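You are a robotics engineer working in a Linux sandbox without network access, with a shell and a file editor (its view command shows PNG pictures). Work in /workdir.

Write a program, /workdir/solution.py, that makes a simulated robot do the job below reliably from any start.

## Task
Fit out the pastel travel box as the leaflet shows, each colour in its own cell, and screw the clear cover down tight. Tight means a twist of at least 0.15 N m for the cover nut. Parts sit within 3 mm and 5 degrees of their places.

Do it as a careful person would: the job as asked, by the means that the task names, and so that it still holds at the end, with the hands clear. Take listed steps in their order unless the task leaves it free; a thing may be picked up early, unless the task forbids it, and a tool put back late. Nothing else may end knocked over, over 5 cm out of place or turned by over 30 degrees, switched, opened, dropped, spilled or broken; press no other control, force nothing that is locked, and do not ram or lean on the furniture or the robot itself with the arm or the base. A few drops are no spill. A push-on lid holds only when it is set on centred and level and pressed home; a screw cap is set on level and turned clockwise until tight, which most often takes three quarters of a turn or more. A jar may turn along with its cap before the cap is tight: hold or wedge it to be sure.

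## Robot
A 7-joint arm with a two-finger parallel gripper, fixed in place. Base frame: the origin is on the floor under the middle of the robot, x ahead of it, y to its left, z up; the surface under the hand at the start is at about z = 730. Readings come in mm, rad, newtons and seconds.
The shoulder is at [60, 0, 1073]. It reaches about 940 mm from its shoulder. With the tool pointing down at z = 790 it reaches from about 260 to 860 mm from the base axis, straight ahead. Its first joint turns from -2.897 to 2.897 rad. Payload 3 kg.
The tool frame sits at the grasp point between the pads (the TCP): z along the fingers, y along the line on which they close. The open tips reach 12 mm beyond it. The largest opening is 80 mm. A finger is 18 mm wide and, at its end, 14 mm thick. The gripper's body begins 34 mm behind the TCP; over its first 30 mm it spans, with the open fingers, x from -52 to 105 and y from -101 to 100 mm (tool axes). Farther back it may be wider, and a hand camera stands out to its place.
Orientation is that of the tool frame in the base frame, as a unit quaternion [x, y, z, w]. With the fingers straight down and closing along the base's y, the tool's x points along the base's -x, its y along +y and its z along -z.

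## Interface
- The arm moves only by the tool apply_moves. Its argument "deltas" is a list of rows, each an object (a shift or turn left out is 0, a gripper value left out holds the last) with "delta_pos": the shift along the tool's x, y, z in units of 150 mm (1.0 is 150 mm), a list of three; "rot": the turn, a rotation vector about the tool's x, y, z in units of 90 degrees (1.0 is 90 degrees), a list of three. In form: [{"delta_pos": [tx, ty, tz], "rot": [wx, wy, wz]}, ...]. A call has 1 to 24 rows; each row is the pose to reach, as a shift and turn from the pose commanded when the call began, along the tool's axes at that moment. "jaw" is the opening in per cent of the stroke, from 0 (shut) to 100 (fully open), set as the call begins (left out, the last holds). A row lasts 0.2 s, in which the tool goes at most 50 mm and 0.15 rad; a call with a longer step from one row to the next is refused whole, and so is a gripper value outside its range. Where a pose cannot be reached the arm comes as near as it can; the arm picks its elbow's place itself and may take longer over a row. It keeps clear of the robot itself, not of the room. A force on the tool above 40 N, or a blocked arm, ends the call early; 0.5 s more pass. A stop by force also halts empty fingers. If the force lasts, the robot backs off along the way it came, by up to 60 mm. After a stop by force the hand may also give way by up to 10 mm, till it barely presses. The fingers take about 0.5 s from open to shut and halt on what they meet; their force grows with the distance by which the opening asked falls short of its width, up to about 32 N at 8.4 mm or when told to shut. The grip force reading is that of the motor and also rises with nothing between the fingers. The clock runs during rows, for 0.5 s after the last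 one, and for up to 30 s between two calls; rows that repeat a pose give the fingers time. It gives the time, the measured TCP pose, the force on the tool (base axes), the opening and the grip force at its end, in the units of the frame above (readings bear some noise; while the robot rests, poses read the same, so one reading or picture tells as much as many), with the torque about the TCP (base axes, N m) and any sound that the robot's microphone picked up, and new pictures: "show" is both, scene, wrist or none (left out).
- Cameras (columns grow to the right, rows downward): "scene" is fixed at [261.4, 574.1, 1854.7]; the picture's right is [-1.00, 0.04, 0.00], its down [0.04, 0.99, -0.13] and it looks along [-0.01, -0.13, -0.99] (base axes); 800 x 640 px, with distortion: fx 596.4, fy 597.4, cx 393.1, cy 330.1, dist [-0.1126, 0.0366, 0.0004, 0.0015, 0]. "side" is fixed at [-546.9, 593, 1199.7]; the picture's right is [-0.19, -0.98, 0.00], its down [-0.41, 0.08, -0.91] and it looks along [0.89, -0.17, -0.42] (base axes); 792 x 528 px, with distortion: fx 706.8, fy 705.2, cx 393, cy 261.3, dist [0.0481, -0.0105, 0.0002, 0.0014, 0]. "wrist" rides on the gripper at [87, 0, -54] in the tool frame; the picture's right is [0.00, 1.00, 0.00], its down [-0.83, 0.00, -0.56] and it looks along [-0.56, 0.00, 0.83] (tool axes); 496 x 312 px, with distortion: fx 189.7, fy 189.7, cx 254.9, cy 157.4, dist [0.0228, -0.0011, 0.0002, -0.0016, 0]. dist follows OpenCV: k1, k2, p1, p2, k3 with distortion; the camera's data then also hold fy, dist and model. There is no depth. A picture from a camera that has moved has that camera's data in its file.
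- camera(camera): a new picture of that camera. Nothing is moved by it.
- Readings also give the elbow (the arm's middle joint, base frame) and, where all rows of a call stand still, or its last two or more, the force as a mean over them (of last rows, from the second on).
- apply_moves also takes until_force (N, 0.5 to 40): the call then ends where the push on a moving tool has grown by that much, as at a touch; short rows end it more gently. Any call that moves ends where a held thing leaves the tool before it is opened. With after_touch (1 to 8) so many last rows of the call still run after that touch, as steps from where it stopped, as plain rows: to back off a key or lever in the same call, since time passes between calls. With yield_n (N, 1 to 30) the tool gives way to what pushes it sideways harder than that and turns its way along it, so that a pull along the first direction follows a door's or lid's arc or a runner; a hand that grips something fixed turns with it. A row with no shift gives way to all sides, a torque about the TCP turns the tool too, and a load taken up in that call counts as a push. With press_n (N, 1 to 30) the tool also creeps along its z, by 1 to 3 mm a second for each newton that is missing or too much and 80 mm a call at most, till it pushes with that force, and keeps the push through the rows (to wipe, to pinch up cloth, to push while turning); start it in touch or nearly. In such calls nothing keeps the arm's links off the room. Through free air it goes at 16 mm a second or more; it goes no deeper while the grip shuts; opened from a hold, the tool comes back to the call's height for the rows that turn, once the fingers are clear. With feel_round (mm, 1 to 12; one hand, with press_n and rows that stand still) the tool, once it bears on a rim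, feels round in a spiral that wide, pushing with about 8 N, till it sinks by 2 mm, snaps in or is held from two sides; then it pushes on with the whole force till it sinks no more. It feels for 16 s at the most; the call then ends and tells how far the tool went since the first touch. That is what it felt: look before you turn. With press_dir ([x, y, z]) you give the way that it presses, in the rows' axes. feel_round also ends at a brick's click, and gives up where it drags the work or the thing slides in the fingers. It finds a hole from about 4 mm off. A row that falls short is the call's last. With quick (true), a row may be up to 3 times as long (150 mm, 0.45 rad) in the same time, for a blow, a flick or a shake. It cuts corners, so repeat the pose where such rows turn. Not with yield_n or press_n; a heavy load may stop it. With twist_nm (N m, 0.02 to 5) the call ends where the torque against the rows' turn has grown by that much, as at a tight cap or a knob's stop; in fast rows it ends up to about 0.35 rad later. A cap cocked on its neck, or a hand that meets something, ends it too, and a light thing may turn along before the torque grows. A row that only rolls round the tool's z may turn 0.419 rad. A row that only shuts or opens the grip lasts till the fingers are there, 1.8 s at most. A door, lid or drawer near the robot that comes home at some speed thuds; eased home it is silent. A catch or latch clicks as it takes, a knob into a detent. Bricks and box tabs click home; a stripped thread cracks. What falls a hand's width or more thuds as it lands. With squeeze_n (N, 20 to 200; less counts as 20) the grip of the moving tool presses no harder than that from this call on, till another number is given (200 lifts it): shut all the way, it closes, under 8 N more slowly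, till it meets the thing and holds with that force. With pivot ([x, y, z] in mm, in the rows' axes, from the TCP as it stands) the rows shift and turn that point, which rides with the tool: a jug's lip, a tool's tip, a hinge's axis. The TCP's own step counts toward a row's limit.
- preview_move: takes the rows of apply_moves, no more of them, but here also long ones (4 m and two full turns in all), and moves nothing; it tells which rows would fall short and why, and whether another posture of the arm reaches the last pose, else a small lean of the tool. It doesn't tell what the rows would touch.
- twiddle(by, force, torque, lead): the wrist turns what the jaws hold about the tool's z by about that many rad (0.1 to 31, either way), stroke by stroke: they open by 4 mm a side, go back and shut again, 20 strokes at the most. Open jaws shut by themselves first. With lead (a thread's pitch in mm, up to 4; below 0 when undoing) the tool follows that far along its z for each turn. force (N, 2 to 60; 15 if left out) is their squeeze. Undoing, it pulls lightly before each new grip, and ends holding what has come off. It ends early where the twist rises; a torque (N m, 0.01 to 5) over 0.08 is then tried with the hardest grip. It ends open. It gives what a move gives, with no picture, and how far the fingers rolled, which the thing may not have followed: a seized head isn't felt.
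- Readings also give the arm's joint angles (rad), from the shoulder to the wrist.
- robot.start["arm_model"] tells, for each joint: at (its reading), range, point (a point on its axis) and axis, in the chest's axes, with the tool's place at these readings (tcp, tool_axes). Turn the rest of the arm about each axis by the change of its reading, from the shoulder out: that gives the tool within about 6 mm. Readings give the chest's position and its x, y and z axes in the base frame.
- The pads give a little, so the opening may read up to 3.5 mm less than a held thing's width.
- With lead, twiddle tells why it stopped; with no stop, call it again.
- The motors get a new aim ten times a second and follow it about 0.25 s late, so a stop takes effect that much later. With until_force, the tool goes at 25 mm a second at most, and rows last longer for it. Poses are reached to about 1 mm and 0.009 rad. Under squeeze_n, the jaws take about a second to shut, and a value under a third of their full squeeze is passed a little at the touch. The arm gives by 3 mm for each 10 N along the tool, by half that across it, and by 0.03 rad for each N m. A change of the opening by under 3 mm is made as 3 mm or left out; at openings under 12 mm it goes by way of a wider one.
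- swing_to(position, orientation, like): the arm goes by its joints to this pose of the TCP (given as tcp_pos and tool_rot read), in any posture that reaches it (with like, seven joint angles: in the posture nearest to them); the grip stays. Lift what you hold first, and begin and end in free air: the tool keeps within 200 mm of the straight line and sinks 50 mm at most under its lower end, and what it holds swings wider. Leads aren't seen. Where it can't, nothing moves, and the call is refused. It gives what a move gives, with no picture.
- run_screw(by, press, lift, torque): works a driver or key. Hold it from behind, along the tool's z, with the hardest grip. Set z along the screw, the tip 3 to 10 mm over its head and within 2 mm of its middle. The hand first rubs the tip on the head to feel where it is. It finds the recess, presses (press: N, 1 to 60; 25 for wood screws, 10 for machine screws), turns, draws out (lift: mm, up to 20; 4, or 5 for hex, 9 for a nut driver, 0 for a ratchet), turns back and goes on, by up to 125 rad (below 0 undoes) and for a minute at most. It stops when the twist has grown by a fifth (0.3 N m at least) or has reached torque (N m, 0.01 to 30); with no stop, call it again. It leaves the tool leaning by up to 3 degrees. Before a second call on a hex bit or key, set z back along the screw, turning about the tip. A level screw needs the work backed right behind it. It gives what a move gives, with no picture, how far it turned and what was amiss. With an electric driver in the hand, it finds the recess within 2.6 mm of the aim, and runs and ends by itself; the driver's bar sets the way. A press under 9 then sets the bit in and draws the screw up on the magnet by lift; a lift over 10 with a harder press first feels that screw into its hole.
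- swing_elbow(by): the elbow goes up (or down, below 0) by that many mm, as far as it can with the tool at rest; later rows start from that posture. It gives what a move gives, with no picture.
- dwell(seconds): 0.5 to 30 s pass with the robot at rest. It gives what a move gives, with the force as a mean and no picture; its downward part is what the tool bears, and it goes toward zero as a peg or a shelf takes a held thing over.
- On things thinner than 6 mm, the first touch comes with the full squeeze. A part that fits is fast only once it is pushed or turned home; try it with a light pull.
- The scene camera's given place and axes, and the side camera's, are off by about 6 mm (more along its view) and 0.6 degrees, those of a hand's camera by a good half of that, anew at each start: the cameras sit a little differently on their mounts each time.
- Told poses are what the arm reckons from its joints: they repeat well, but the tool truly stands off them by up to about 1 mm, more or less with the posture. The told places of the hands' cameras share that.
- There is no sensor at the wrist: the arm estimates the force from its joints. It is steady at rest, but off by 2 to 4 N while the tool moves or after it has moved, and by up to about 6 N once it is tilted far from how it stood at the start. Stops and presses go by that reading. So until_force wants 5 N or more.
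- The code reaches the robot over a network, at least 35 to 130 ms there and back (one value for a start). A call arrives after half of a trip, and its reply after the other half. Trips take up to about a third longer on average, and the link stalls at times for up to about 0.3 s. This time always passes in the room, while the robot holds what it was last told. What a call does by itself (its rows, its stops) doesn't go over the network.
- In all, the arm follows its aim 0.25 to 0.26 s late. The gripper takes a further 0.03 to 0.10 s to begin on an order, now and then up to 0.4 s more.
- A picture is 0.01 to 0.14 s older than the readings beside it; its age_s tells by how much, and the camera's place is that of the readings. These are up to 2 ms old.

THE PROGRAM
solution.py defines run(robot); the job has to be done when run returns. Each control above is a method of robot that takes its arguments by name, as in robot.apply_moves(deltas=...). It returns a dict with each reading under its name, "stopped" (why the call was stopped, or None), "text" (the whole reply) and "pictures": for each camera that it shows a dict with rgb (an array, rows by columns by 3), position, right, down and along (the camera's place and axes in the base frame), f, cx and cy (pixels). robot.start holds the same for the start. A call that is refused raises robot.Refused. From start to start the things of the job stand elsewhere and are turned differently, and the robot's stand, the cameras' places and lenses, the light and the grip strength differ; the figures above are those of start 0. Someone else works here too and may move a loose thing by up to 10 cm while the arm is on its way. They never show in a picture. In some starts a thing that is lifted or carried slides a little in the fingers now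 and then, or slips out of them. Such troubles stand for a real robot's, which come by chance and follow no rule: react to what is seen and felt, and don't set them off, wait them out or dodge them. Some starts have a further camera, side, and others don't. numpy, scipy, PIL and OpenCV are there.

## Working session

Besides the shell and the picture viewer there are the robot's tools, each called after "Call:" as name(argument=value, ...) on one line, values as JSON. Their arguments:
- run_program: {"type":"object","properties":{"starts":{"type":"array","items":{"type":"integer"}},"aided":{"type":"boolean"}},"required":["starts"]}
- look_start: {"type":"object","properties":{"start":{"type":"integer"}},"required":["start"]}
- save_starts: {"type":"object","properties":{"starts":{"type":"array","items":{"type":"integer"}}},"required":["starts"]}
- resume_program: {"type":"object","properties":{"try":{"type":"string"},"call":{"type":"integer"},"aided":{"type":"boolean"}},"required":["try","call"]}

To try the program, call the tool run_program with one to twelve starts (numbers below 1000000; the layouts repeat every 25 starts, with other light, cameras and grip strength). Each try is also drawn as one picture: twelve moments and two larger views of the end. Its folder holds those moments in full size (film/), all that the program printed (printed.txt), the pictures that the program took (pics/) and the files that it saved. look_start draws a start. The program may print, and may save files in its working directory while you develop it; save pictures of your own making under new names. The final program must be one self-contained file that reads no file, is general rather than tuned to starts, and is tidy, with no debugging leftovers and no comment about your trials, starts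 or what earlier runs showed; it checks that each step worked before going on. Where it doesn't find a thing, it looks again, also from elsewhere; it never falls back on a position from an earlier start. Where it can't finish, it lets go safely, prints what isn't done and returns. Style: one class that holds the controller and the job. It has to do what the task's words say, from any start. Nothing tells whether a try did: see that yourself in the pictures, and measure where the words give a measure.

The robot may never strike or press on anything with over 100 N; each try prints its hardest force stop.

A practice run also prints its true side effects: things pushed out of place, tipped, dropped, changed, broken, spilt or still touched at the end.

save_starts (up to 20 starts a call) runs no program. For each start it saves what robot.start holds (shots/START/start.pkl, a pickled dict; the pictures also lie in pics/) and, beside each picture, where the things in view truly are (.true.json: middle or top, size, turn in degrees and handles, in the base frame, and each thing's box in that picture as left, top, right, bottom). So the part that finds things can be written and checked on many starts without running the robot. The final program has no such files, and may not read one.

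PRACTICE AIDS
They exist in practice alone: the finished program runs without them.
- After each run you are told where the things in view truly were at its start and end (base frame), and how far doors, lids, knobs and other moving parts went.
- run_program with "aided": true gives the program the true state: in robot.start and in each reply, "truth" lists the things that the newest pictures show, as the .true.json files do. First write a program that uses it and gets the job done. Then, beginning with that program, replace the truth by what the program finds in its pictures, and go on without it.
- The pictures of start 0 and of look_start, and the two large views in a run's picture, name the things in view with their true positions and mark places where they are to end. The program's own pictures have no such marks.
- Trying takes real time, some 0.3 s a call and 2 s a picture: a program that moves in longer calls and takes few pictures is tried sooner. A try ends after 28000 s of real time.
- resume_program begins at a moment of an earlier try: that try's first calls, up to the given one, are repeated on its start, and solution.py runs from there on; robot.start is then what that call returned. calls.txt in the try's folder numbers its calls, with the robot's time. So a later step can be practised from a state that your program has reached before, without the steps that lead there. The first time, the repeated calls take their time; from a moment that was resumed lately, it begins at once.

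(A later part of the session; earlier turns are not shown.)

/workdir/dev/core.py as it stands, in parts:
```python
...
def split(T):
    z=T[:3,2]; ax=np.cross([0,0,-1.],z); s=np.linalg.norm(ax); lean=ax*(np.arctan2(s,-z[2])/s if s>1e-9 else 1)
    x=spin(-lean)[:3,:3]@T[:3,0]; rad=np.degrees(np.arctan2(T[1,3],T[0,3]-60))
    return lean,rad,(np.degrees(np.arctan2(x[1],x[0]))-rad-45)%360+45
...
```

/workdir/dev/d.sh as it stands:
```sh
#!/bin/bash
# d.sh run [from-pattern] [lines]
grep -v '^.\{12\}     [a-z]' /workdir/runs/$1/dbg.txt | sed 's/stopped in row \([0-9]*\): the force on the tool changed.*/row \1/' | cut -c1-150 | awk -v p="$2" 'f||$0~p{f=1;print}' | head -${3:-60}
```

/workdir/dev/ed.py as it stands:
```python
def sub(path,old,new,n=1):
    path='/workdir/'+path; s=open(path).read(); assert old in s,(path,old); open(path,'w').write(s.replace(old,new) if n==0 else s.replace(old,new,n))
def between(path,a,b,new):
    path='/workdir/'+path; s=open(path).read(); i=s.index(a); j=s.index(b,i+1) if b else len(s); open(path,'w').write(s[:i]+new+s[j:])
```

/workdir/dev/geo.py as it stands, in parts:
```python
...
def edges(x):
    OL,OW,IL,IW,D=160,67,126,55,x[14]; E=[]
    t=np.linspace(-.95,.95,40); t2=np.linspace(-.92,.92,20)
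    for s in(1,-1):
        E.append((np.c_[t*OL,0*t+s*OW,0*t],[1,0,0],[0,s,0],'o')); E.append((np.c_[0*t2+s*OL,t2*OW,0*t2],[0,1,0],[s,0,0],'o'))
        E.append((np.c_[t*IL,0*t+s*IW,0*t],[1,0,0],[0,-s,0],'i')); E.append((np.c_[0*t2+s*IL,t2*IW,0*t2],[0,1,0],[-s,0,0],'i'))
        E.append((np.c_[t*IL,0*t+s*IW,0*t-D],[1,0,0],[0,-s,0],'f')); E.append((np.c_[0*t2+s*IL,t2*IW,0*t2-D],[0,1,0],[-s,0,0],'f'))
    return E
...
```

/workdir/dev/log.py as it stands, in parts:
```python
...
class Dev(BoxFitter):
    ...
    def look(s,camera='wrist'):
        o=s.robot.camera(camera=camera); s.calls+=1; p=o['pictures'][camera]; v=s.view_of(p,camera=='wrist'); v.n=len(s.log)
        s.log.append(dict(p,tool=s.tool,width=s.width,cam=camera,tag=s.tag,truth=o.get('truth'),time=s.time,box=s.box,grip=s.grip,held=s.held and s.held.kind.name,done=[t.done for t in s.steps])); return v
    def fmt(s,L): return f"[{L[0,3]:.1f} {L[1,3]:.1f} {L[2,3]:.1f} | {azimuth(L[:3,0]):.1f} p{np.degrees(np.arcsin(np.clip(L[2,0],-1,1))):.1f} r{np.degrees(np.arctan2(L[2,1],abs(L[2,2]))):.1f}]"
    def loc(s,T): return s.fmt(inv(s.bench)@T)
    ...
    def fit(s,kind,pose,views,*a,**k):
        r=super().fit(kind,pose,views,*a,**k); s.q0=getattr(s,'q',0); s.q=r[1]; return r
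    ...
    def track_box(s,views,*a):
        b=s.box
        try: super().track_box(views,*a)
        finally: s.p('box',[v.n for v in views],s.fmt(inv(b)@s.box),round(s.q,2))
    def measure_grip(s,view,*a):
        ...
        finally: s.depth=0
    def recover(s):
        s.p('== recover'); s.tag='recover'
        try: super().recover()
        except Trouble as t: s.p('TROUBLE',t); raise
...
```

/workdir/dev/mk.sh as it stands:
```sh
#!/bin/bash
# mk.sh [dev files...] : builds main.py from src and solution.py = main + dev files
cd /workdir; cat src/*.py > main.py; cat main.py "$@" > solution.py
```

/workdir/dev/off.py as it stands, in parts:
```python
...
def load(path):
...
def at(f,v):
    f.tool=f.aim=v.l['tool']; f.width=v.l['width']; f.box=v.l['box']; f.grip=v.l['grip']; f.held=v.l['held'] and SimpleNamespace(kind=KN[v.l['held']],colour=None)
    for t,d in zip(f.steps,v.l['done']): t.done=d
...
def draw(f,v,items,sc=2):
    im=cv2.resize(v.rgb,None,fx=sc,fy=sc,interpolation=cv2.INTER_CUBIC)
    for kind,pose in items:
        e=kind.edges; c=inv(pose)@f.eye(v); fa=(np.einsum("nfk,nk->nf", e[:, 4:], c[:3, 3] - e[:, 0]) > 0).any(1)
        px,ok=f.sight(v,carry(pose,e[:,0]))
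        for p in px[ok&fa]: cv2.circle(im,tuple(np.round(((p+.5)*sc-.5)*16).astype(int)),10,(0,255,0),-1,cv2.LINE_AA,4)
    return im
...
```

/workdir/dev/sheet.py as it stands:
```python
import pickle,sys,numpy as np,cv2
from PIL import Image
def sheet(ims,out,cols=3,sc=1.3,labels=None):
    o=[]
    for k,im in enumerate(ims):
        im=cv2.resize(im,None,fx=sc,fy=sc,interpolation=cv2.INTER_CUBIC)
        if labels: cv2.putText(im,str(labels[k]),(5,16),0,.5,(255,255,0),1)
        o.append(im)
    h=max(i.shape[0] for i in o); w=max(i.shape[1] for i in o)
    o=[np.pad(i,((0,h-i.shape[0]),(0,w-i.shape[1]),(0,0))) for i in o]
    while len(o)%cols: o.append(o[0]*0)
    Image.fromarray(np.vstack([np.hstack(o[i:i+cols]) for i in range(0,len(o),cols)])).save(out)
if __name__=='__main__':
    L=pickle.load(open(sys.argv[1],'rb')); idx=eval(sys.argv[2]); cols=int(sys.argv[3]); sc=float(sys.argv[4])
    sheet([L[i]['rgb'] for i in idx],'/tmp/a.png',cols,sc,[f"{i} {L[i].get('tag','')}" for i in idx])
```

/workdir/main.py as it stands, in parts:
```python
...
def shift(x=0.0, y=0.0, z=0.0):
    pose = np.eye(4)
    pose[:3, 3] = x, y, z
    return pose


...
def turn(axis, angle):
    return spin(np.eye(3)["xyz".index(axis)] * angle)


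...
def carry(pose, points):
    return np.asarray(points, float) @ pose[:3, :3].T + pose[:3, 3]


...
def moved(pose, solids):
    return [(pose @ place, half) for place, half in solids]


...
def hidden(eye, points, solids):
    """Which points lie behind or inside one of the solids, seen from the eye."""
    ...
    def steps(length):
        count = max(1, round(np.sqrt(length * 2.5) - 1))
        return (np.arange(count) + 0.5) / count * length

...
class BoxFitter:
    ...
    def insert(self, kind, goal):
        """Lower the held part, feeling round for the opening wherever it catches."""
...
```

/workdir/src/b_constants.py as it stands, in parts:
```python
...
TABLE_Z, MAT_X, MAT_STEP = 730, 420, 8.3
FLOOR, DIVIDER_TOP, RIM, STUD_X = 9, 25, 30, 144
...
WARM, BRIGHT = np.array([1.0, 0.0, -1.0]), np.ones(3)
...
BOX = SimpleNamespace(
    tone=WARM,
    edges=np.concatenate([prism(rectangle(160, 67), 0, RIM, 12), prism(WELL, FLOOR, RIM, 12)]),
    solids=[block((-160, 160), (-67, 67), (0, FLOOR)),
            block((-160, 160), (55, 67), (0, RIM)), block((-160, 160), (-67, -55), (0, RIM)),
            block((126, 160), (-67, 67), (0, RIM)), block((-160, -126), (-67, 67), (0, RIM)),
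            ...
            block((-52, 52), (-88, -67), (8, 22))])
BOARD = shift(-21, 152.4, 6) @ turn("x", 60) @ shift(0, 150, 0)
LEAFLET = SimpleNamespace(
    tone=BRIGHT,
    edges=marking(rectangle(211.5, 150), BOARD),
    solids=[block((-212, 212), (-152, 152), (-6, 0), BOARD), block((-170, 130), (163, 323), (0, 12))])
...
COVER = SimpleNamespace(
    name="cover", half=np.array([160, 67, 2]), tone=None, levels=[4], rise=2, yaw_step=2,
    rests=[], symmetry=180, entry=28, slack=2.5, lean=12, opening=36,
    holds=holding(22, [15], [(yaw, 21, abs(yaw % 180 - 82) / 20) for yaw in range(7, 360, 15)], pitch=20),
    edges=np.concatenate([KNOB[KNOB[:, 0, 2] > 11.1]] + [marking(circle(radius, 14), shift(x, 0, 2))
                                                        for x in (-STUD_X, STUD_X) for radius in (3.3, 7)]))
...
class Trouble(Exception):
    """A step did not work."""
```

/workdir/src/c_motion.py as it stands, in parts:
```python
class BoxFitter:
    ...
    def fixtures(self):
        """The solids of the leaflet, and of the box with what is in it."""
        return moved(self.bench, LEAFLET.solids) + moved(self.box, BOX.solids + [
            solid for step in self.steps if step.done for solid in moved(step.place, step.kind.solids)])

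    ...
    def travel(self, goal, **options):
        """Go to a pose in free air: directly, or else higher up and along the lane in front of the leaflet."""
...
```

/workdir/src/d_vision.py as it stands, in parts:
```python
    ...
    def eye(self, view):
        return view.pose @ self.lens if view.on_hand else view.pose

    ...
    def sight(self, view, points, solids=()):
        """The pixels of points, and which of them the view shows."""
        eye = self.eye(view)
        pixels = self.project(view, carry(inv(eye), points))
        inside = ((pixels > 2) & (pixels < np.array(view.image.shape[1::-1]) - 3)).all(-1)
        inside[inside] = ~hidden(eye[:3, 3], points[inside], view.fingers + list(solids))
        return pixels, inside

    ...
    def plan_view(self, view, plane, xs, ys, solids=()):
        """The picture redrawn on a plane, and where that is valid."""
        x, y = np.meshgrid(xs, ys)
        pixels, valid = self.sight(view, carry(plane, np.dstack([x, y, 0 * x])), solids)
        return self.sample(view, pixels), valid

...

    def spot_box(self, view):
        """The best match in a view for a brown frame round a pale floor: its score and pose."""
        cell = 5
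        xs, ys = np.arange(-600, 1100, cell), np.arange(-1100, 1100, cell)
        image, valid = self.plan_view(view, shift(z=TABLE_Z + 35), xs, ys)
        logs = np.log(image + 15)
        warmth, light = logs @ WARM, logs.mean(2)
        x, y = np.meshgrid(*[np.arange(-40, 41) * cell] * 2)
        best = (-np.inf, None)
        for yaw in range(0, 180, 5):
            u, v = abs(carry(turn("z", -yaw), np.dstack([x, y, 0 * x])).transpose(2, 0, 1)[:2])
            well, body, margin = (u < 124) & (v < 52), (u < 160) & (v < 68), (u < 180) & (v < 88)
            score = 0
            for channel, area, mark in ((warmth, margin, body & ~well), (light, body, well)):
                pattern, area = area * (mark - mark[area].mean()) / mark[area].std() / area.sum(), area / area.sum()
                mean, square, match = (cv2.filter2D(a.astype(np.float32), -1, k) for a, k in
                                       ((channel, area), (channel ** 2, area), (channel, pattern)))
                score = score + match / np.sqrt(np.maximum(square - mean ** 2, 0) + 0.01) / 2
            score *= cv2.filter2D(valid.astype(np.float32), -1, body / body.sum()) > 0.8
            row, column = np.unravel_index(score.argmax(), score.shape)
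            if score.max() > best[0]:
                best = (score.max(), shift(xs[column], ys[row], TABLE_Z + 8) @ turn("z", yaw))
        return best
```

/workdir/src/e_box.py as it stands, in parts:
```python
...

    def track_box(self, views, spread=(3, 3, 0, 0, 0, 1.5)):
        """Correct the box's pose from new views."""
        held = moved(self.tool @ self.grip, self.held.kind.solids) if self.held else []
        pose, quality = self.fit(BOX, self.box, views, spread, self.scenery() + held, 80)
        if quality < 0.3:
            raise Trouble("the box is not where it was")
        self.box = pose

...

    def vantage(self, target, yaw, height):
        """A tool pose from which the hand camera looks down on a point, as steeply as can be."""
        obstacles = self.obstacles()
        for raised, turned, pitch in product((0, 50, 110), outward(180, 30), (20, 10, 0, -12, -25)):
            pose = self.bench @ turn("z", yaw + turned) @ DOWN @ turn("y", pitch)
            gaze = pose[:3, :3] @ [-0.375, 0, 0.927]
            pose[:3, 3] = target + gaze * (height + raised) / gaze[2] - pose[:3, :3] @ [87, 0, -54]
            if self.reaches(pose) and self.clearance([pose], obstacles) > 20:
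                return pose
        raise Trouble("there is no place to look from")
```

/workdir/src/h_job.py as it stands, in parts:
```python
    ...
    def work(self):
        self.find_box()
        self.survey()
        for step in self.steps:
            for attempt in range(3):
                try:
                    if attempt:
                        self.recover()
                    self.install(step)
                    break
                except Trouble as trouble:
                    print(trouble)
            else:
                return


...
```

```bash
cd /workdir && python - <<'E'
import sys; sys.path.insert(0,'dev')
from ed import *
sub('src/d_vision.py','''        inside[inside] = ~hidden(eye[:3, 3], points[inside], view.fingers + list(solids))
''','''        opaque = [solid for solid in solids if solid[1] is not COVER.half]
        inside[inside] = ~hidden(eye[:3, 3], points[inside], view.fingers + opaque)
''')
between('src/d_vision.py','    def spot_box(','','''    def spot_box(self, view):
        """The best match in a view for a brown frame, round a pale floor while it is empty: its score and pose."""
        cell = 5
        xs, ys = np.arange(-600, 1100, cell), np.arange(-1100, 1100, cell)
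        ground = TABLE_Z + MAT_STEP if self.bench is None else self.bench[2, 3]
        image, valid = self.plan_view(view, shift(z=ground + RIM - 3), xs, ys)
        logs = np.log(image + 15)
        warmth, light = logs @ WARM, logs.mean(2)
        x, y = np.meshgrid(*[np.arange(-40, 41) * cell] * 2)
        best = (-np.inf, None)
        for yaw in range(0, 180, 5):
            u, v = abs(carry(turn("z", -yaw), np.dstack([x, y, 0 * x])).transpose(2, 0, 1)[:2])
            well, body, margin = (u < 124) & (v < 52), (u < 160) & (v < 68), (u < 180) & (v < 88)
            cues = ([(warmth, margin & ~well, body)] if self.steps[0].done
                    else [(warmth, margin, body & ~well), (light, body, well)])
            score = 0
            for channel, area, mark in cues:
                pattern, area = area * (mark - mark[area].mean()) / mark[area].std() / area.sum(), area / area.sum()
                mean, square, match = (cv2.filter2D(a.astype(np.float32), -1, k) for a, k in
                                       ((channel, area), (channel ** 2, area), (channel, pattern)))
                score = score + match / np.sqrt(np.maximum(square - mean ** 2, 0) + 0.01) / len(cues)
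            score *= cv2.filter2D(valid.astype(np.float32), -1, body / body.sum()) > 0.8
            row, column = np.unravel_index(score.argmax(), score.shape)
            if score.max() > best[0]:
                best = (score.max(), shift(xs[column], ys[row], ground) @ turn("z", yaw))
        return best

''')
between('src/e_box.py','    def track_box(','    def vantage','''    def fit_box(self, pose, views, spread):
        """Fit the box near a pose; its edges have to agree both along it and across it."""
        solids = moved(pose @ inv(self.box), self.fixtures()[len(LEAFLET.solids):])
        solids += moved(self.tool @ self.grip, self.held.kind.solids) if self.held else []
        pose, quality = self.fit(BOX, pose, views, spread, solids, int(40 * spread[0]))
        return pose, min(quality, self.fit(BOX_ENDS, pose, views, (0.3, 0.3, 0, 0, 0, 0), solids, 1)[1])

    def track_box(self, views, spread=(3, 3, 0, 0, 0, 1.5)):
        """Correct the box's pose from new views."""
        pose, quality = self.fit_box(self.box, views, spread)
        if quality < 0.35:
            raise Trouble("the box is not where it was")
        self.box = pose

    def regain_box(self):
        """Look for the box from above, where it was and round about."""
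        for yaw, height in ((-90, 260), (0, 300), (-150, 330)):
            self.travel(self.vantage(self.box[:3, 3], yaw, height))
            views = [self.look()]
            spotted = self.spot_box(views[0])[1]
            spotted = spotted @ turn("z", 180 * (spotted[:3, 0] @ self.box[:3, 0] < 0))
            pose, quality = max((self.fit_box(guess, views, (6, 6, 0, 0, 0, 3)) for guess in (self.box, spotted)),
                                key=lambda fit: fit[1])
            if quality > 0.4:
                self.box = pose
                return
        raise Trouble("the box is not to be seen")

''')
sub('src/b_constants.py','BOARD = shift(','BOX_ENDS = SimpleNamespace(tone=WARM, edges=BOX.edges[abs(BOX.edges[:, 1, 0]) < 0.5])\nBOARD = shift(')
sub('dev/log.py',"s.fmt(inv(b)@s.box),round(s.q,2))","s.fmt(inv(b)@s.box),round(s.q0,2),round(s.q,2))")
sub('dev/log.py',"    def recover(s):","""    def regain_box(s):
        b=s.box; super().regain_box(); s.p('regain',len(s.log)-1,s.fmt(inv(b)@s.box))
    def recover(s):""")
E
dev/mk.sh dev/log.py; cat > /tmp/t.py <<'E'
import sys; sys.path.insert(0,'/workdir/dev')
from off import *
f,V=load('020_start0')
for i in (136,137,141,160):
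    v=V[i]; at(f,v); f.parts=[]; f.held=None; t=time.time()
    s,p=f.spot_box(v); print(round(s,2),loc(f,p),time.time()-t)
    for g in (f.box,p):
        p2,q=f.fit_box(g,[v],(6,6,0,0,0,3)); print('   ',loc(f,p2),round(q,2))
E
python /tmp/t.py
```

```text
0.41 [-39.1 -18.0 0.0 | 169.9 p0.0 r0.0] 1.3126180171966553
    [2.8 -3.9 0.0 | -2.0 p0.0 r0.0] 0.06
    [-39.2 -13.1 0.0 | 173.1 p0.0 r0.0] 0.14
0.27 [-14.0 169.3 0.0 | 84.9 p0.0 r0.0] 0.9707906246185303
    [-41.1 -2.2 0.0 | -2.0 p0.0 r0.0] 0.44
    [-17.5 171.6 0.0 | 85.8 p0.0 r0.0] 0.1
0.27 [229.6 -32.7 0.0 | 169.9 p0.0 r0.0] 1.014268159866333
    [-40.9 -2.0 0.0 | -2.0 p0.0 r0.0] 0.53
    [239.0 -29.5 0.0 | 171.7 p0.0 r0.0] 0.06
0.35 [-39.1 -11.0 0.0 | 179.9 p0.0 r0.0] 0.9821920394897461
    [-40.9 -2.2 0.0 | -2.0 p0.0 r0.0] 0.44
    [-40.9 -2.2 0.0 | 178.0 p0.0 r0.0] 0.48
```

```bash
cd /workdir && cat > /tmp/t.py <<'E'
import sys; sys.path.insert(0,'/workdir/dev')
from off import *
f,V=load('020_start0'); ims=[]
for i in (136,137,141,160):
    v=V[i]; at(f,v); f.parts=[]; f.held=None
    im,ok=f.plan_view(v,f.bench@shift(z=27),np.arange(-300,300,2.),np.arange(170,-170,-2.))
    w=np.log(im/f.white+15)@WARM
    ims+= [np.uint8(im*ok[...,None]),np.uint8(np.dstack([np.clip(w*400+60,0,255)*ok]*3))]
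sheet(ims,'/tmp/a.png',4,1,[str(i) for i in range(8)])
E
python /tmp/t.py
```

```text
(no output)
```

View /tmp/a.png

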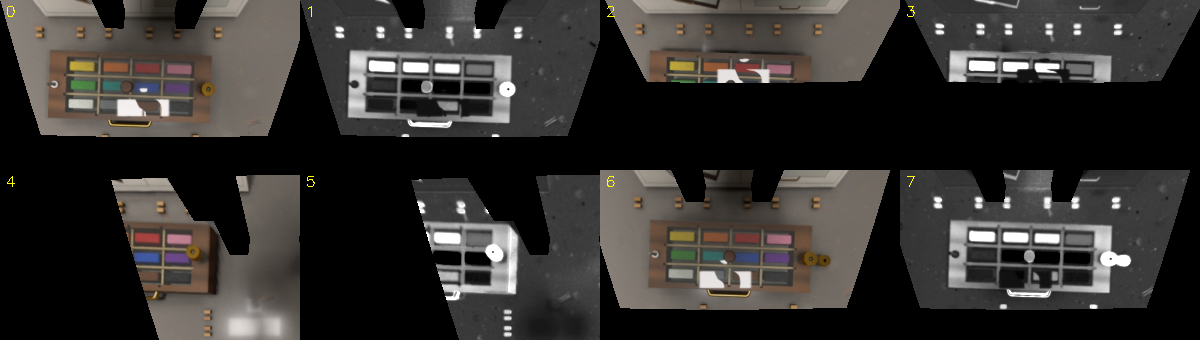

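```bash
cd /workdir && python - <<'E'
import sys; sys.path.insert(0,'dev')
from ed import *
sub('src/d_vision.py','logs = np.log(image + 15)\n        warmth, light','logs = np.log(image / self.white + 15)\n        warmth, light')
sub('src/d_vision.py','cues = ([(warmth, margin & ~well, body)] if','cues = ([(warmth.clip(0.05, 0.35), margin & ~well, body)] if')
E
dev/mk.sh dev/log.py; cat > /tmp/t.py <<'E'
import sys; sys.path.insert(0,'/workdir/dev')
from off import *
f,V=load('020_start0')
for i in (136,160):
    v=V[i]; at(f,v); f.parts=[]; f.held=None; t=time.time()
    s,p=f.spot_box(v); print(round(s,2),loc(f,p),time.time()-t)
    p2,q=f.fit_box(p,[v],(6,6,0,0,0,3)); print('   ',loc(f,p2),round(q,2))
E
python /tmp/t.py
```

```text
0.42 [-42.6 -7.4 0.0 | 179.9 p0.0 r0.0] 1.1212208271026611
    [-40.8 -2.4 0.0 | 178.0 p0.0 r0.0] 0.46
0.41 [-39.1 -3.9 0.0 | 179.9 p0.0 r0.0] 1.1581306457519531
    [-40.9 -2.2 0.0 | 178.0 p0.0 r0.0] 0.46
```

```bash
cd /workdir && sed -i 's/if quality > 0.4:\n                self.box = pose//' src/e_box.py && python - <<'E'
import sys; sys.path.insert(0,'dev')
from ed import *
sub('src/e_box.py','if quality > 0.4:','if quality > 0.35:')
sub('src/h_job.py','''                    print(trouble)
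''','''                    self.last = trouble
''')
E
dev/mk.sh dev/log.py
```

```text
(no output)
```

Call:
run_program(starts=[1,2,3,4,5,6,7,8], aided=true)

```text
start 1: the program ran to its end; ended at 911 s after 701 calls; force stops 0; side effects: none; picture: runs/023_start1/film.png
truly, at the start (base frame, mm): pastel travel box middle [429.0, 387.0, 764.0], turned -45.0 degrees; short divider middle [378.0, 619.0, 747.0], turned -45.0 degrees; short divider middle [325.0, 684.0, 747.0], turned -126.0 degrees; short divider middle [593.0, 404.0, 747.0], turned -45.0 degrees; long divider middle [352.0, 221.0, 747.0], turned 135.0 degrees; long divider middle [352.0, 310.0, 747.0], turned -45.0 degrees; jumbo pastel middle [204.0, 674.0, 748.0], turned -28.0 degrees; jumbo pastel middle [126.0, 648.0, 748.0], turned 48.0 degrees; jumbo pastel middle [183.0, 558.0, 748.0], turned -105.0 degrees; jumbo pastel middle [6.0, 692.0, 739.0], turned -20.0 degrees; jumbo pastel middle [289.0, 524.0, 748.0], turned -144.0 degrees; jumbo pastel middle [323.0, 609.0, 748.0], turned 16.0 degrees; jumbo pastel middle [120.0, 748.0, 739.0], turned 138.0 degrees; jumbo pastel middle [436.0, 553.0, 748.0], turned -126.0 degrees; jumbo pastel middle [218.0, 433.0, 748.0], turned 64.0 degrees; jumbo pastel middle [186.0, 762.0, 745.0], turned 133.0 degrees
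truly, at the end (base frame, mm): pastel travel box middle [428.0, 384.0, 764.0], turned -45.0 degrees; short divider middle [436.0, 391.0, 755.0], turned -135.0 degrees; short divider middle [481.0, 345.0, 755.0], turned -135.0 degrees; short divider middle [391.0, 436.0, 755.0], turned 45.0 degrees; long divider middle [422.0, 377.0, 755.0], turned 135.0 degrees; long divider middle [449.0, 404.0, 755.0], turned -45.0 degrees; jumbo pastel middle [395.0, 485.0, 756.0], turned -45.0 degrees; jumbo pastel middle [439.0, 440.0, 756.0], turned -45.0 degrees; jumbo pastel middle [485.0, 395.0, 756.0], turned 135.0 degrees; jumbo pastel middle [529.0, 349.0, 756.0], turned -45.0 degrees; jumbo pastel middle [367.0, 460.0, 756.0], turned 135.0 degrees; jumbo pastel middle [413.0, 413.0, 756.0], turned 135.0 degrees; jumbo pastel middle [458.0, 368.0, 756.0], turned 135.0 degrees; jumbo pastel middle [503.0, 323.0, 756.0], turned 135.0 degrees; jumbo pastel middle [340.0, 432.0, 756.0], turned 135.0 degrees; jumbo pastel middle [386.0, 387.0, 756.0], turned 135.0 degrees
done 18 real 824

start 2: the program ran to its end; ended at 989 s after 667 calls; force stops 0; side effects: tb nut0 is still touched; picture: runs/023_start2/film.png
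truly, at the start (base frame, mm): pastel travel box middle [436.0, 391.0, 764.0], turned -44.0 degrees; short divider middle [382.0, 622.0, 747.0], turned -44.0 degrees; short divider middle [491.0, 516.0, 747.0], turned -44.0 degrees; short divider middle [599.0, 410.0, 747.0], turned -44.0 degrees; long divider middle [334.0, 287.0, 747.0], turned -44.0 degrees; long divider middle [359.0, 313.0, 747.0], turned -44.0 degrees; jumbo pastel middle [173.0, 686.0, 748.0], turned 100.0 degrees; jumbo pastel middle [220.0, 611.0, 748.0], turned 78.0 degrees; jumbo pastel middle [278.0, 531.0, 748.0], turned -50.0 degrees; jumbo pastel middle [46.0, 526.0, 748.0], turned 148.0 degrees; jumbo pastel middle [124.0, 725.0, 739.0], turned -151.0 degrees; jumbo pastel middle [243.0, 692.0, 748.0], turned 117.0 degrees; jumbo pastel middle [160.0, 545.0, 748.0], turned -55.0 degrees; jumbo pastel middle [318.0, 704.0, 748.0], turned -94.0 degrees; jumbo pastel middle [301.0, 577.0, 748.0], turned -45.0 degrees; jumbo pastel middle [201.0, 748.0, 748.0], turned 163.0 degrees
truly, at the end (base frame, mm): pastel travel box middle [432.0, 392.0, 764.0], turned -45.0 degrees; short divider middle [394.0, 444.0, 755.0], turned -135.0 degrees; short divider middle [484.0, 354.0, 755.0], turned -135.0 degrees; short divider middle [439.0, 399.0, 755.0], turned 45.0 degrees; long divider middle [426.0, 386.0, 755.0], turned -45.0 degrees; long divider middle [452.0, 412.0, 755.0], turned -45.0 degrees; jumbo pastel middle [399.0, 493.0, 756.0], turned 135.0 degrees; jumbo pastel middle [444.0, 449.0, 756.0], turned 134.0 degrees; jumbo pastel middle [489.0, 403.0, 756.0], turned -45.0 degrees; jumbo pastel middle [533.0, 357.0, 756.0], turned 135.0 degrees; jumbo pastel middle [371.0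, 467.0, 756.0], turned 135.0 degrees; jumbo pastel middle [416.0, 421.0, 756.0], turned 135.0 degrees; jumbo pastel middle [462.0, 376.0, 756.0], turned -46.0 degrees; jumbo pastel middle [504.0, 328.0, 756.0], turned -46.0 degrees; jumbo pastel middle [345.0, 440.0, 756.0], turned -45.0 degrees; jumbo pastel middle [388.0, 396.0, 756.0], turned 134.0 degrees
done 19 real 923

start 3: the program ran to its end; ended at 944 s after 663 calls; force stops 0; side effects: tb nut1 is still touched; picture: runs/023_start3/film.png
truly, at the start (base frame, mm): pastel travel box middle [429.0, 387.0, 764.0], turned -45.0 degrees; short divider middle [322.0, 713.0, 747.0], turned -149.0 degrees; short divider middle [486.0, 511.0, 747.0], turned -45.0 degrees; short divider middle [593.0, 404.0, 747.0], turned -45.0 degrees; long divider middle [356.0, 229.0, 747.0], turned 128.0 degrees; long divider middle [243.0, 424.0, 747.0], turned -48.0 degrees; jumbo pastel middle [120.0, 527.0, 748.0], turned 51.0 degrees; jumbo pastel middle [182.0, 641.0, 748.0], turned 143.0 degrees; jumbo pastel middle [103.0, 592.0, 748.0], turned -167.0 degrees; jumbo pastel middle [14.0, 678.0, 739.0], turned 45.0 degrees; jumbo pastel middle [40.0, 628.0, 739.0], turned -105.0 degrees; jumbo pastel middle [377.0, 595.0, 748.0], turned -52.0 degrees; jumbo pastel middle [98.0, 733.0, 739.0], turned -179.0 degrees; jumbo pastel middle [315.0, 571.0, 748.0], turned -49.0 degrees; jumbo pastel middle [239.0, 587.0, 748.0], turned -31.0 degrees; jumbo pastel middle [178.0, 718.0, 748.0], turned 52.0 degrees
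truly, at the end (base frame, mm): pastel travel box middle [431.0, 384.0, 764.0], turned -45.0 degrees; short divider middle [483.0, 345.0, 755.0], turned -135.0 degrees; short divider middle [438.0, 391.0, 755.0], turned -135.0 degrees; short divider middle [393.0, 437.0, 755.0], turned 45.0 degrees; long divider middle [424.0, 378.0, 755.0], turned 135.0 degrees; long divider middle [451.0, 404.0, 755.0], turned -45.0 degrees; jumbo pastel middle [397.0, 485.0, 756.0], turned -45.0 degrees; jumbo pastel middle [442.0, 441.0, 756.0], turned 134.0 degrees; jumbo pastel middle [487.0, 395.0, 756.0], turned 134.0 degrees; jumbo pastel middle [531.0, 350.0, 756.0], turned -45.0 degrees; jumbo pastel middle [370.0, 461.0, 756.0], turned 134.0 degrees; jumbo pastel middle [414.0, 413.0, 756.0], turned -46.0 degrees; jumbo pastel middle [460.0, 368.0, 756.0], turned 135.0 degrees; jumbo pastel middle [505.0, 323.0, 756.0], turned -46.0 degrees; jumbo pastel middle [343.0, 433.0, 756.0], turned -46.0 degrees; jumbo pastel middle [388.0, 389.0, 756.0], turned -45.0 degrees
done 19 real 882

start 4: the program ran to its end; ended at 1002 s after 808 calls; force stops 1, the hardest at 40 N; side effects: tb cover is still touched; picture: runs/023_start4/film.png
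truly, at the start (base frame, mm): pastel travel box middle [493.0, -323.0, 764.0], turned -135.0 degrees; short divider middle [917.0, -109.0, 738.0], turned 124.0 degrees; short divider middle [617.0, -380.0, 747.0], turned -135.0 degrees; short divider middle [510.0, -487.0, 747.0], turned -135.0 degrees; long divider middle [390.0, -221.0, 747.0], turned -135.0 degrees; long divider middle [416.0, -246.0, 747.0], turned -135.0 degrees; jumbo pastel middle [861.0, 78.0, 739.0], turned 76.0 degrees; jumbo pastel middle [692.0, -61.0, 748.0], turned 57.0 degrees; jumbo pastel middle [611.0, -130.0, 748.0], turned -8.0 degrees; jumbo pastel middle [697.0, 64.0, 748.0], turned -45.0 degrees; jumbo pastel middle [635.0, 8.0, 748.0], turned 18.0 degrees; jumbo pastel middle [812.0, -269.0, 748.0], turned -39.0 degrees; jumbo pastel middle [579.0, -67.0, 748.0], turned -44.0 degrees; jumbo pastel middle [723.0, -244.0, 748.0], turned -33.0 degrees; jumbo pastel middle [541.0, -111.0, 748.0], turned -108.0 degrees; jumbo pastel middle [846.0, -185.0, 748.0], turned -100.0 degrees
truly, at the end (base frame, mm): pastel travel box middle [494.0, -327.0, 764.0], turned -135.0 degrees; short divider middle [455.0, -379.0, 755.0], turned 135.0 degrees; short divider middle [500.0, -334.0, 755.0], turned 135.0 degrees; short divider middle [546.0, -289.0, 755.0], turned -45.0 degrees; long divider middle [487.0, -320.0, 755.0], turned -135.0 degrees; long divider middle [514.0, -347.0, 755.0], turned -135.0 degrees; jumbo pastel middle [595.0, -294.0, 756.0], turned 45.0 degrees; jumbo pastel middle [550.0, -338.0, 756.0], turned 45.0 degrees; jumbo pastel middle [504.0, -385.0, 756.0], turned 45.0 degrees; jumbo pastel middle [459.0, -429.0, 756.0], turned -135.0 degrees; jumbo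 pastel middle [567.0, -267.0, 756.0], turned 45.0 degrees; jumbo pastel middle [522.0, -312.0, 756.0], turned 45.0 degrees; jumbo pastel middle [478.0, -356.0, 756.0], turned -135.0 degrees; jumbo pastel middle [432.0, -402.0, 756.0], turned -135.0 degrees; jumbo pastel middle [541.0, -240.0, 756.0], turned -135.0 degrees; jumbo pastel middle [495.0, -285.0, 756.0], turned -135.0 degrees
done 17 real 904

start 5: the program ran to its end; ended at 271 s after 207 calls; force stops 0; side effects: none; picture: runs/023_start5/film.png
truly, at the start (base frame, mm): pastel travel box middle [590.0, 63.0, 764.0], turned -89.0 degrees; short divider middle [725.0, 497.0, 739.0], turned -24.0 degrees; short divider middle [711.0, 372.0, 747.0], turned -58.0 degrees; short divider middle [720.0, -39.0, 747.0], turned -89.0 degrees; long divider middle [445.0, 60.0, 747.0], turned -89.0 degrees; long divider middle [481.0, 61.0, 747.0], turned -89.0 degrees; jumbo pastel middle [575.0, 356.0, 748.0], turned -90.0 degrees; jumbo pastel middle [462.0, 594.0, 739.0], turned -115.0 degrees; jumbo pastel middle [575.0, 261.0, 748.0], turned -128.0 degrees; jumbo pastel middle [424.0, 423.0, 748.0], turned -69.0 degrees; jumbo pastel middle [502.0, 258.0, 748.0], turned 21.0 degrees; jumbo pastel middle [634.0, 357.0, 748.0], turned -92.0 degrees; jumbo pastel middle [476.0, 528.0, 739.0], turned -142.0 degrees; jumbo pastel middle [661.0, 268.0, 748.0], turned -155.0 degrees; jumbo pastel middle [524.0, 323.0, 748.0], turned 9.0 degrees; jumbo pastel middle [640.0, 408.0, 748.0], turned 172.0 degrees
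truly, at the end (base frame, mm): pastel travel box middle [590.0, 63.0, 764.0], turned -89.0 degrees; short divider middle [725.0, 497.0, 739.0], turned -24.0 degrees; short divider middle [600.0, 63.0, 755.0], turned 1.0 degrees; short divider middle [599.0, 127.0, 755.0], turned 1.0 degrees; long divider middle [445.0, 60.0, 747.0], turned -89.0 degrees; long divider middle [481.0, 61.0, 747.0], turned -89.0 degrees; jumbo pastel middle [575.0, 356.0, 748.0], turned -90.0 degrees; jumbo pastel middle [462.0, 594.0, 739.0], turned -115.0 degrees; jumbo pastel middle [575.0, 261.0, 748.0], turned -128.0 degrees; jumbo pastel middle [424.0, 423.0, 748.0], turned -69.0 degrees; jumbo pastel middle [502.0, 258.0, 748.0], turned 21.0 degrees; jumbo pastel middle [634.0, 357.0, 748.0], turned -92.0 degrees; jumbo pastel middle [476.0, 528.0, 739.0], turned -142.0 degrees; jumbo pastel middle [661.0, 268.0, 748.0], turned -155.0 degrees; jumbo pastel middle [524.0, 323.0, 748.0], turned 9.0 degrees; jumbo pastel middle [640.0, 408.0, 748.0], turned 172.0 degrees
done 2 real 328

start 6: the program ran to its end; ended at 926 s after 649 calls; force stops 0; side effects: none; picture: runs/023_start6/film.png
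truly, at the start (base frame, mm): pastel travel box middle [598.0, 24.0, 764.0], turned -89.0 degrees; short divider middle [751.0, 358.0, 747.0], turned -115.0 degrees; short divider middle [724.0, 75.0, 747.0], turned -89.0 degrees; short divider middle [707.0, -116.0, 747.0], turned 98.0 degrees; long divider middle [452.0, 21.0, 747.0], turned -89.0 degrees; long divider middle [488.0, 22.0, 747.0], turned -89.0 degrees; jumbo pastel middle [431.0, 353.0, 748.0], turned -119.0 degrees; jumbo pastel middle [422.0, 278.0, 748.0], turned -89.0 degrees; jumbo pastel middle [588.0, 318.0, 748.0], turned -55.0 degrees; jumbo pastel middle [458.0, 280.0, 748.0], turned 84.0 degrees; jumbo pastel middle [512.0, 398.0, 748.0], turned -116.0 degrees; jumbo pastel middle [641.0, 318.0, 748.0], turned -92.0 degrees; jumbo pastel middle [501.0, 538.0, 739.0], turned -10.0 degrees; jumbo pastel middle [675.0, 329.0, 748.0], turned 93.0 degrees; jumbo pastel middle [581.0, 413.0, 748.0], turned 75.0 degrees; jumbo pastel middle [699.0, 247.0, 748.0], turned 171.0 degrees
truly, at the end (base frame, mm): pastel travel box middle [596.0, 24.0, 764.0], turned -90.0 degrees; short divider middle [607.0, -40.0, 755.0], turned -179.0 degrees; short divider middle [605.0, 88.0, 755.0], turned 1.0 degrees; short divider middle [606.0, 24.0, 755.0], turned -179.0 degrees; long divider middle [587.0, 24.0, 755.0], turned -90.0 degrees; long divider middle [625.0, 25.0, 755.0], turned -90.0 degrees; jumbo pastel middle [643.0, 120.0, 756.0], turned -90.0 degrees; jumbo pastel middle [640.0, 56.0, 756.0], turned -90.0 degrees; jumbo pastel middle [644.0, -8.0, 756.0], turned -89.0 degrees; jumbo pastel middle [645.0, -72.0, 756.0], turned 90.0 degrees; jumbo pastel middle [605.0, 120.0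, 756.0], turned -90.0 degrees; jumbo pastel middle [603.0, 56.0, 756.0], turned -89.0 degrees; jumbo pastel middle [606.0, -8.0, 756.0], turned -89.0 degrees; jumbo pastel middle [607.0, -72.0, 756.0], turned 90.0 degrees; jumbo pastel middle [567.0, 119.0, 756.0], turned 90.0 degrees; jumbo pastel middle [567.0, 56.0, 756.0], turned 90.0 degrees
done 19 real 865

start 7: the program ran to its end; ended at 893 s after 708 calls; force stops 1, the hardest at 40 N; side effects: tb nut0 is still touched; picture: runs/023_start7/film.png
truly, at the start (base frame, mm): pastel travel box middle [415.0, 360.0, 764.0], turned -45.0 degrees; short divider middle [362.0, 592.0, 747.0], turned -45.0 degrees; short divider middle [470.0, 485.0, 747.0], turned -45.0 degrees; short divider middle [579.0, 378.0, 747.0], turned -45.0 degrees; long divider middle [313.0, 257.0, 747.0], turned -45.0 degrees; long divider middle [388.0, 250.0, 747.0], turned -42.0 degrees; jumbo pastel middle [110.0, 682.0, 744.0], turned 127.0 degrees; jumbo pastel middle [87.0, 443.0, 748.0], turned 146.0 degrees; jumbo pastel middle [118.0, 519.0, 748.0], turned -42.0 degrees; jumbo pastel middle [-32.0, 630.0, 739.0], turned 54.0 degrees; jumbo pastel middle [45.0, 535.0, 748.0], turned -2.0 degrees; jumbo pastel middle [203.0, 753.0, 747.0], turned 97.0 degrees; jumbo pastel middle [239.0, 501.0, 748.0], turned -31.0 degrees; jumbo pastel middle [183.0, 660.0, 748.0], turned -10.0 degrees; jumbo pastel middle [175.0, 546.0, 748.0], turned 54.0 degrees; jumbo pastel middle [266.0, 707.0, 748.0], turned 8.0 degrees
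truly, at the end (base frame, mm): pastel travel box middle [416.0, 358.0, 764.0], turned -45.0 degrees; short divider middle [423.0, 364.0, 755.0], turned -135.0 degrees; short divider middle [377.0, 409.0, 755.0], turned 45.0 degrees; short divider middle [468.0, 319.0, 755.0], turned 45.0 degrees; long divider middle [409.0, 350.0, 755.0], turned -45.0 degrees; long divider middle [436.0, 378.0, 755.0], turned -45.0 degrees; jumbo pastel middle [381.0, 458.0, 756.0], turned 135.0 degrees; jumbo pastel middle [427.0, 413.0, 756.0], turned 136.0 degrees; jumbo pastel middle [472.0, 369.0, 756.0], turned -44.0 degrees; jumbo pastel middle [519.0, 323.0, 756.0], turned -45.0 degrees; jumbo pastel middle [355.0, 431.0, 756.0], turned -45.0 degrees; jumbo pastel middle [401.0, 386.0, 756.0], turned 135.0 degrees; jumbo pastel middle [446.0, 342.0, 756.0], turned -45.0 degrees; jumbo pastel middle [491.0, 297.0, 756.0], turned -44.0 degrees; jumbo pastel middle [328.0, 405.0, 756.0], turned -44.0 degrees; jumbo pastel middle [373.0, 360.0, 756.0], turned -44.0 degrees
done 18 real 836

start 8: the program ran to its end; ended at 338 s after 209 calls; force stops 0; side effects: none; picture: runs/023_start8/film.png
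truly, at the start (base frame, mm): pastel travel box middle [419.0, 422.0, 764.0], turned -44.0 degrees; short divider middle [363.0, 653.0, 747.0], turned -44.0 degrees; short divider middle [410.0, 571.0, 747.0], turned -39.0 degrees; short divider middle [582.0, 442.0, 747.0], turned -44.0 degrees; long divider middle [320.0, 275.0, 747.0], turned 138.0 degrees; long divider middle [343.0, 343.0, 747.0], turned -44.0 degrees; jumbo pastel middle [96.0, 744.0, 739.0], turned 56.0 degrees; jumbo pastel middle [99.0, 631.0, 748.0], turned -46.0 degrees; jumbo pastel middle [13.0, 576.0, 748.0], turned -61.0 degrees; jumbo pastel middle [1.0, 652.0, 739.0], turned 35.0 degrees; jumbo pastel middle [153.0, 677.0, 748.0], turned 8.0 degrees; jumbo pastel middle [317.0, 624.0, 748.0], turned 83.0 degrees; jumbo pastel middle [197.0, 610.0, 748.0], turned 25.0 degrees; jumbo pastel middle [331.0, 733.0, 748.0], turned -37.0 degrees; jumbo pastel middle [234.0, 514.0, 748.0], turned -84.0 degrees; jumbo pastel middle [265.0, 762.0, 748.0], turned 138.0 degrees
truly, at the end (base frame, mm): pastel travel box middle [419.0, 422.0, 764.0], turned -44.0 degrees; short divider middle [379.0, 474.0, 755.0], turned -134.0 degrees; short divider middle [410.0, 571.0, 747.0], turned -39.0 degrees; short divider middle [425.0, 429.0, 755.0], turned 46.0 degrees; long divider middle [320.0, 275.0, 747.0], turned 138.0 degrees; long divider middle [343.0, 343.0, 747.0], turned -44.0 degrees; jumbo pastel middle [96.0, 744.0, 739.0], turned 56.0 degrees; jumbo pastel middle [99.0, 631.0, 748.0], turned -46.0 degrees; jumbo pastel middle [13.0, 576.0, 748.0], turned -61.0 degrees; jumbo pastel middle [1.0, 652.0, 739.0], turned 35.0 degrees; jumbo pastel middle [153.0, 677.0, 748.0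], turned 8.0 degrees; jumbo pastel middle [317.0, 624.0, 748.0], turned 83.0 degrees; jumbo pastel middle [197.0, 610.0, 748.0], turned 25.0 degrees; jumbo pastel middle [331.0, 733.0, 748.0], turned -37.0 degrees; jumbo pastel middle [234.0, 514.0, 748.0], turned -84.0 degrees; jumbo pastel middle [265.0, 762.0, 748.0], turned 138.0 degrees
done 2 real 408
```

```bash
cd /workdir; cat > dev/tr.sh <<'E'
#!/bin/bash
# tr.sh prefix : troubles per run
for d in /workdir/runs/$1_*; do echo "# $(basename $d)"; awk '/== [0-9]/{s=$4" "$5} /TROUBLE|sound|Error|left the/{sub(/ +TROUBLE/,""); print "  ["s"]",substr($0,1,150)}' $d/dbg.txt; done
E
chmod +x dev/tr.sh; dev/tr.sh 023; dev/d.sh 023_start6 "== 18" 70 | cut -c1-140
```

```text
# 023_start1
  [10 teal]  325  413.1 the box is not where it was
  [18 nut]  559  679.3 the box is not where it was
  [18 nut]  625  759.0 the box is not where it was
  [18 nut]  701  911.1 the box is not where it was
# 023_start2
  [19 nut]  546  835.9 the box is not where it was
  [19 nut]  606  911.9 the box is not where it was
  [19 nut]  667  988.4 the box is not where it was
# 023_start3
  [19 nut]  539  795.6 the box is not where it was
  [19 nut]  601  870.3 the box is not where it was
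  [19 nut]  663  943.8 the box is not where it was
# 023_start4
  [5 yellow]  230  315.2 the box is not where it was
  [6 orange]  313  413.8 the box is not where it was
  [6 orange]  378  498.2 the box is not where it was
  [10 teal]  526  669.6 the box is not where it was
  [14 grey]  671  833.0 the box is not where it was
  [17 cover]  800  985.0 the box is not where it was
  [17 cover]  805  996.0 there is no room to put the cover down
  [17 cover]  808 1001.9 there is no room to put the cover down
# 023_start5
  [2 short]  127  171.6 the hand cannot get at the short divider
  [2 short]  167  212.4 the hand cannot get at the short divider
  [2 short]  207  270.9 the hand cannot get at the short divider
# 023_start6
  [19 nut]  536  790.5 the box is not where it was
  [19 nut]  597  860.9 the box is not where it was
  [19 nut]  649  925.9 the nut is not where it was
# 023_start7
  [2 short]  150  222.8 the short divider is not home
  [18 nut]  570  712.8 the box is not where it was
  [18 nut]  640  792.2 the box is not where it was
  [18 nut]  708  893.1 the nut does not go in
# 023_start8
  [2 short]  123  172.0 the hand cannot get at the short divider
  [2 short]  165  240.0 the hand cannot get at the short divider
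  [2 short]  209  337.6 the hand cannot get at the short divider
 476  566.2  == 18 nut real 561
 479  573.0    locate [156] [377.9 36.3 7.0 | 0.0 p0.0 r0.0] 0.73
 481  574.3    locate [156, 157] [377.9 36.3 7.3 | 0.0 p0.0 r-0.0] 0.71
 487  579.6    take [377.9 36.3 15.3 | -100.0 p-0.0 r-0.0] gap 3.3 cost 0.0 direct True t 0.1 w 24.3 [0.4 0.0 8.6 | -100.0 p-0.0 r0.0]
 489  581.9    box [160] [0.0 0.3 0.0 | 0.0 p0.0 r0.0] 0.53 0.44
 489  581.9    grip 160 [-0.1 -0.9 8.2 | -100.0 p-0.0 r0.2] 0.56 0.6 1.1
 491  583.2    box [161] [-0.3 0.2 0.0 | -0.2 p0.0 r0.0] 0.45 0.38
 491  583.2    grip 161 [-0.3 -0.6 7.8 | -100.0 p0.0 r0.4] 0.6 0.65 0.5
 492  584.1    goal [143.6 -0.5 48.8 | -70.0 p-0.4 r0.0] off [-1.2 -0.7 -19.7 | -0.1 p-0.1 r-0.1]
 493  585.8    STOP [143.3 0.4 55.1 | -69.9 p-0.3 r-0.1] F [ 0.8  0.7 -0.7] w 24.3 row 6
 497  590.1    box [162] [0.1 -0.9 0.0 | 0.1 p0.0 r0.0] 0.49 0.44
 500  655.1    note [143.9 -0.9 53.0 | 116.4 p-0.4 r-0.1] F [-0.2  1.3 -0.6] w 39.0   18.151
 504  662.3    box [163] [0.1 -0.1 0.0 | -0.2 p0.0 r0.0] 0.5 0.42
 507  726.7    note [144.0 -2.5 51.1 | 116.4 p-0.5 r0.0] F [-0.2  2.2 -1.3] w 39.0   18.151
 511  733.9    box [164] [0.0 -1.2 0.0 | -0.3 p0.0 r0.0] 0.5 0.43
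 514  753.4    STOP [143.7 -1.0 50.5 | 163.8 p-0.1 r-0.1] F [-0.1  1.1 -1. ] w 38.6 the twist at the wrist rose to the torque asked for  2.0
 518  760.3    box [165] [-0.0 -0.2 0.0 | -0.1 p0.0 r0.0] 0.5 0.43
 521  774.5    STOP [143.9 -0.2 49.7 | -109.6 p0.0 r0.0] F [-1.5  0.4 -0.1] w 37.4 the twist at the wrist rose to the torque asked for  0.03
 524  777.4    box [166] [0.0 0.1 0.0 | -0.1 p0.0 r0.0] 0.39 0.37
 524  777.4    inspect 166 [-0.2 0.2 -0.3 | 0.1 p0.0 r-0.0] 0.62
 524  777.4  == 19 nut real 749
 526  779.8    locate [167] [376.5 -143.0 6.6 | 0.0 p0.0 r-0.0] 0.7
 528  781.5    locate [167, 168] [376.7 -142.8 7.6 | -0.0 p0.0 r0.0] 0.65
 534  786.8    take [376.5 -143.0 14.9 | -110.0 p0.0 r-0.0] gap 2.9 cost 0.2 direct True t 0.1 w 23.8 [0.6 0.0 8.7 | -110.0 p-0.0 r0.0]
 536  790.5    box [171] [0.0 0.0 0.0 | 0.0 p0.0 r0.0] 0.38 0.26
 536  790.5    TROUBLE the box is not where it was
 536  790.5  == recover
 539  794.0  regain 172 [0.2 -0.5 0.0 | 0.0 p0.0 r0.0]
 539  794.0  set down [2.2 -150.0 7.0 | 19.2 p0.0 r0.0]
 542  800.1  STOP [4.3 -147.9 15.9 | -89.8 p0.0 r-0.1] F [-0.2 -2.1  8.9] w 23.2 row 5
 548  807.0  regain 173 [-0.2 0.2 0.0 | 0.0 p0.0 r0.0]
 585  845.3  survey 1 to pic 191
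 585  845.3  == 19 nut real 803
 587  852.2    locate [192] [2.0 -150.6 7.3 | 0.0 p-0.0 r0.0] 0.55
 589  853.5    locate [192, 193] [2.2 -150.4 7.6 | 0.0 p0.0 r-0.0] 0.66
 595  858.8    take [2.0 -150.6 15.6 | -70.0 p-0.0 r0.0] gap 3.6 cost 0.0 direct True t 0.0 w 24.8 [0.4 0.0 8.6 | -70.0 p-0.0 r-0.0]
 597  860.9    box [196] [0.0 -0.0 0.0 | -0.0 p0.0 r0.0] 0.41 0.31
 597  860.9    TROUBLE the box is not where it was
 597  860.9  == recover
 600  864.6  regain 197 [-0.0 -0.2 0.0 | -0.0 p0.0 r0.0]
 600  864.6  set down [2.2 -150.0 7.0 | -18.8 p0.0 r0.0]
 604  872.4  STOP [4.5 -148.2 16.3 | -88.0 p0.2 r-0.1] F [-0.6 -0.6  1.3] w 24.8 row 5
 610  879.9  regain 198 [0.3 -0.0 0.0 | 0.0 p0.0 r0.0]
 647  918.8  survey 1 to pic 216
 647  918.8  == 19 nut real 861
 649  925.9    locate [217] [2.1 -150.1 8.1 | 0.0 p0.1 r-0.0] 0.67
 649  925.9    take [2.1 -150.1 16.4 | -70.0 p0.0 r-0.0] gap 4.3 cost 0.0 direct True t 0.1 w 34.7 
 649  925.9    TROUBLE the nut is not where it was
```

```bash
cd /workdir && grep -h -B1 "TROUBLE the box" runs/023_*/dbg.txt | grep "box \[" | awk '{printf "%s %s %s | ", $4,$(NF-1),$NF}'; cat > /tmp/t.py <<'E'
import sys,re; sys.path.insert(0,'/workdir/dev')
from off import *
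ims=[];lab=[]
for r,k in ((1,0),(1,1),(2,0),(4,0),(4,3),(4,5)):
    f,V=load(f'023_start{r}'); L=open(f.path+'/dbg.txt').read().split('\n')
    i=[int(re.search(r'box \[(\d+)',L[j-1]).group(1)) for j,l in enumerate(L) if 'TROUBLE the box' in l][k]
    v=V[i]; at(f,v); ims.append(draw(f,v,[(BOX,f.box)],2)); lab.append(f'{r} {i}')
sheet(ims,'/tmp/a.png',2,0.7,lab)
E
python /tmp/t.py
```

```text
[104] 0.46 0.35 | [188] 0.39 0.3 | [215] 0.4 0.29 | [243] 0.46 0.34 | [174] 0.41 0.31 | [199] 0.39 0.27 | [224] 0.39 0.28 | [173] 0.4 0.35 | [199] 0.38 0.32 | [225] 0.37 0.31 | [72] 0.34 0.43 | [105] 0.38 0.33 | [131] 0.37 0.35 | [186] 0.35 0.36 | [241] 0.45 0.34 | [289] 0.35 0.27 | [171] 0.38 0.26 | [196] 0.41 0.31 | [190] 0.43 0.33 | [217] 0.43 0.31 | 
```

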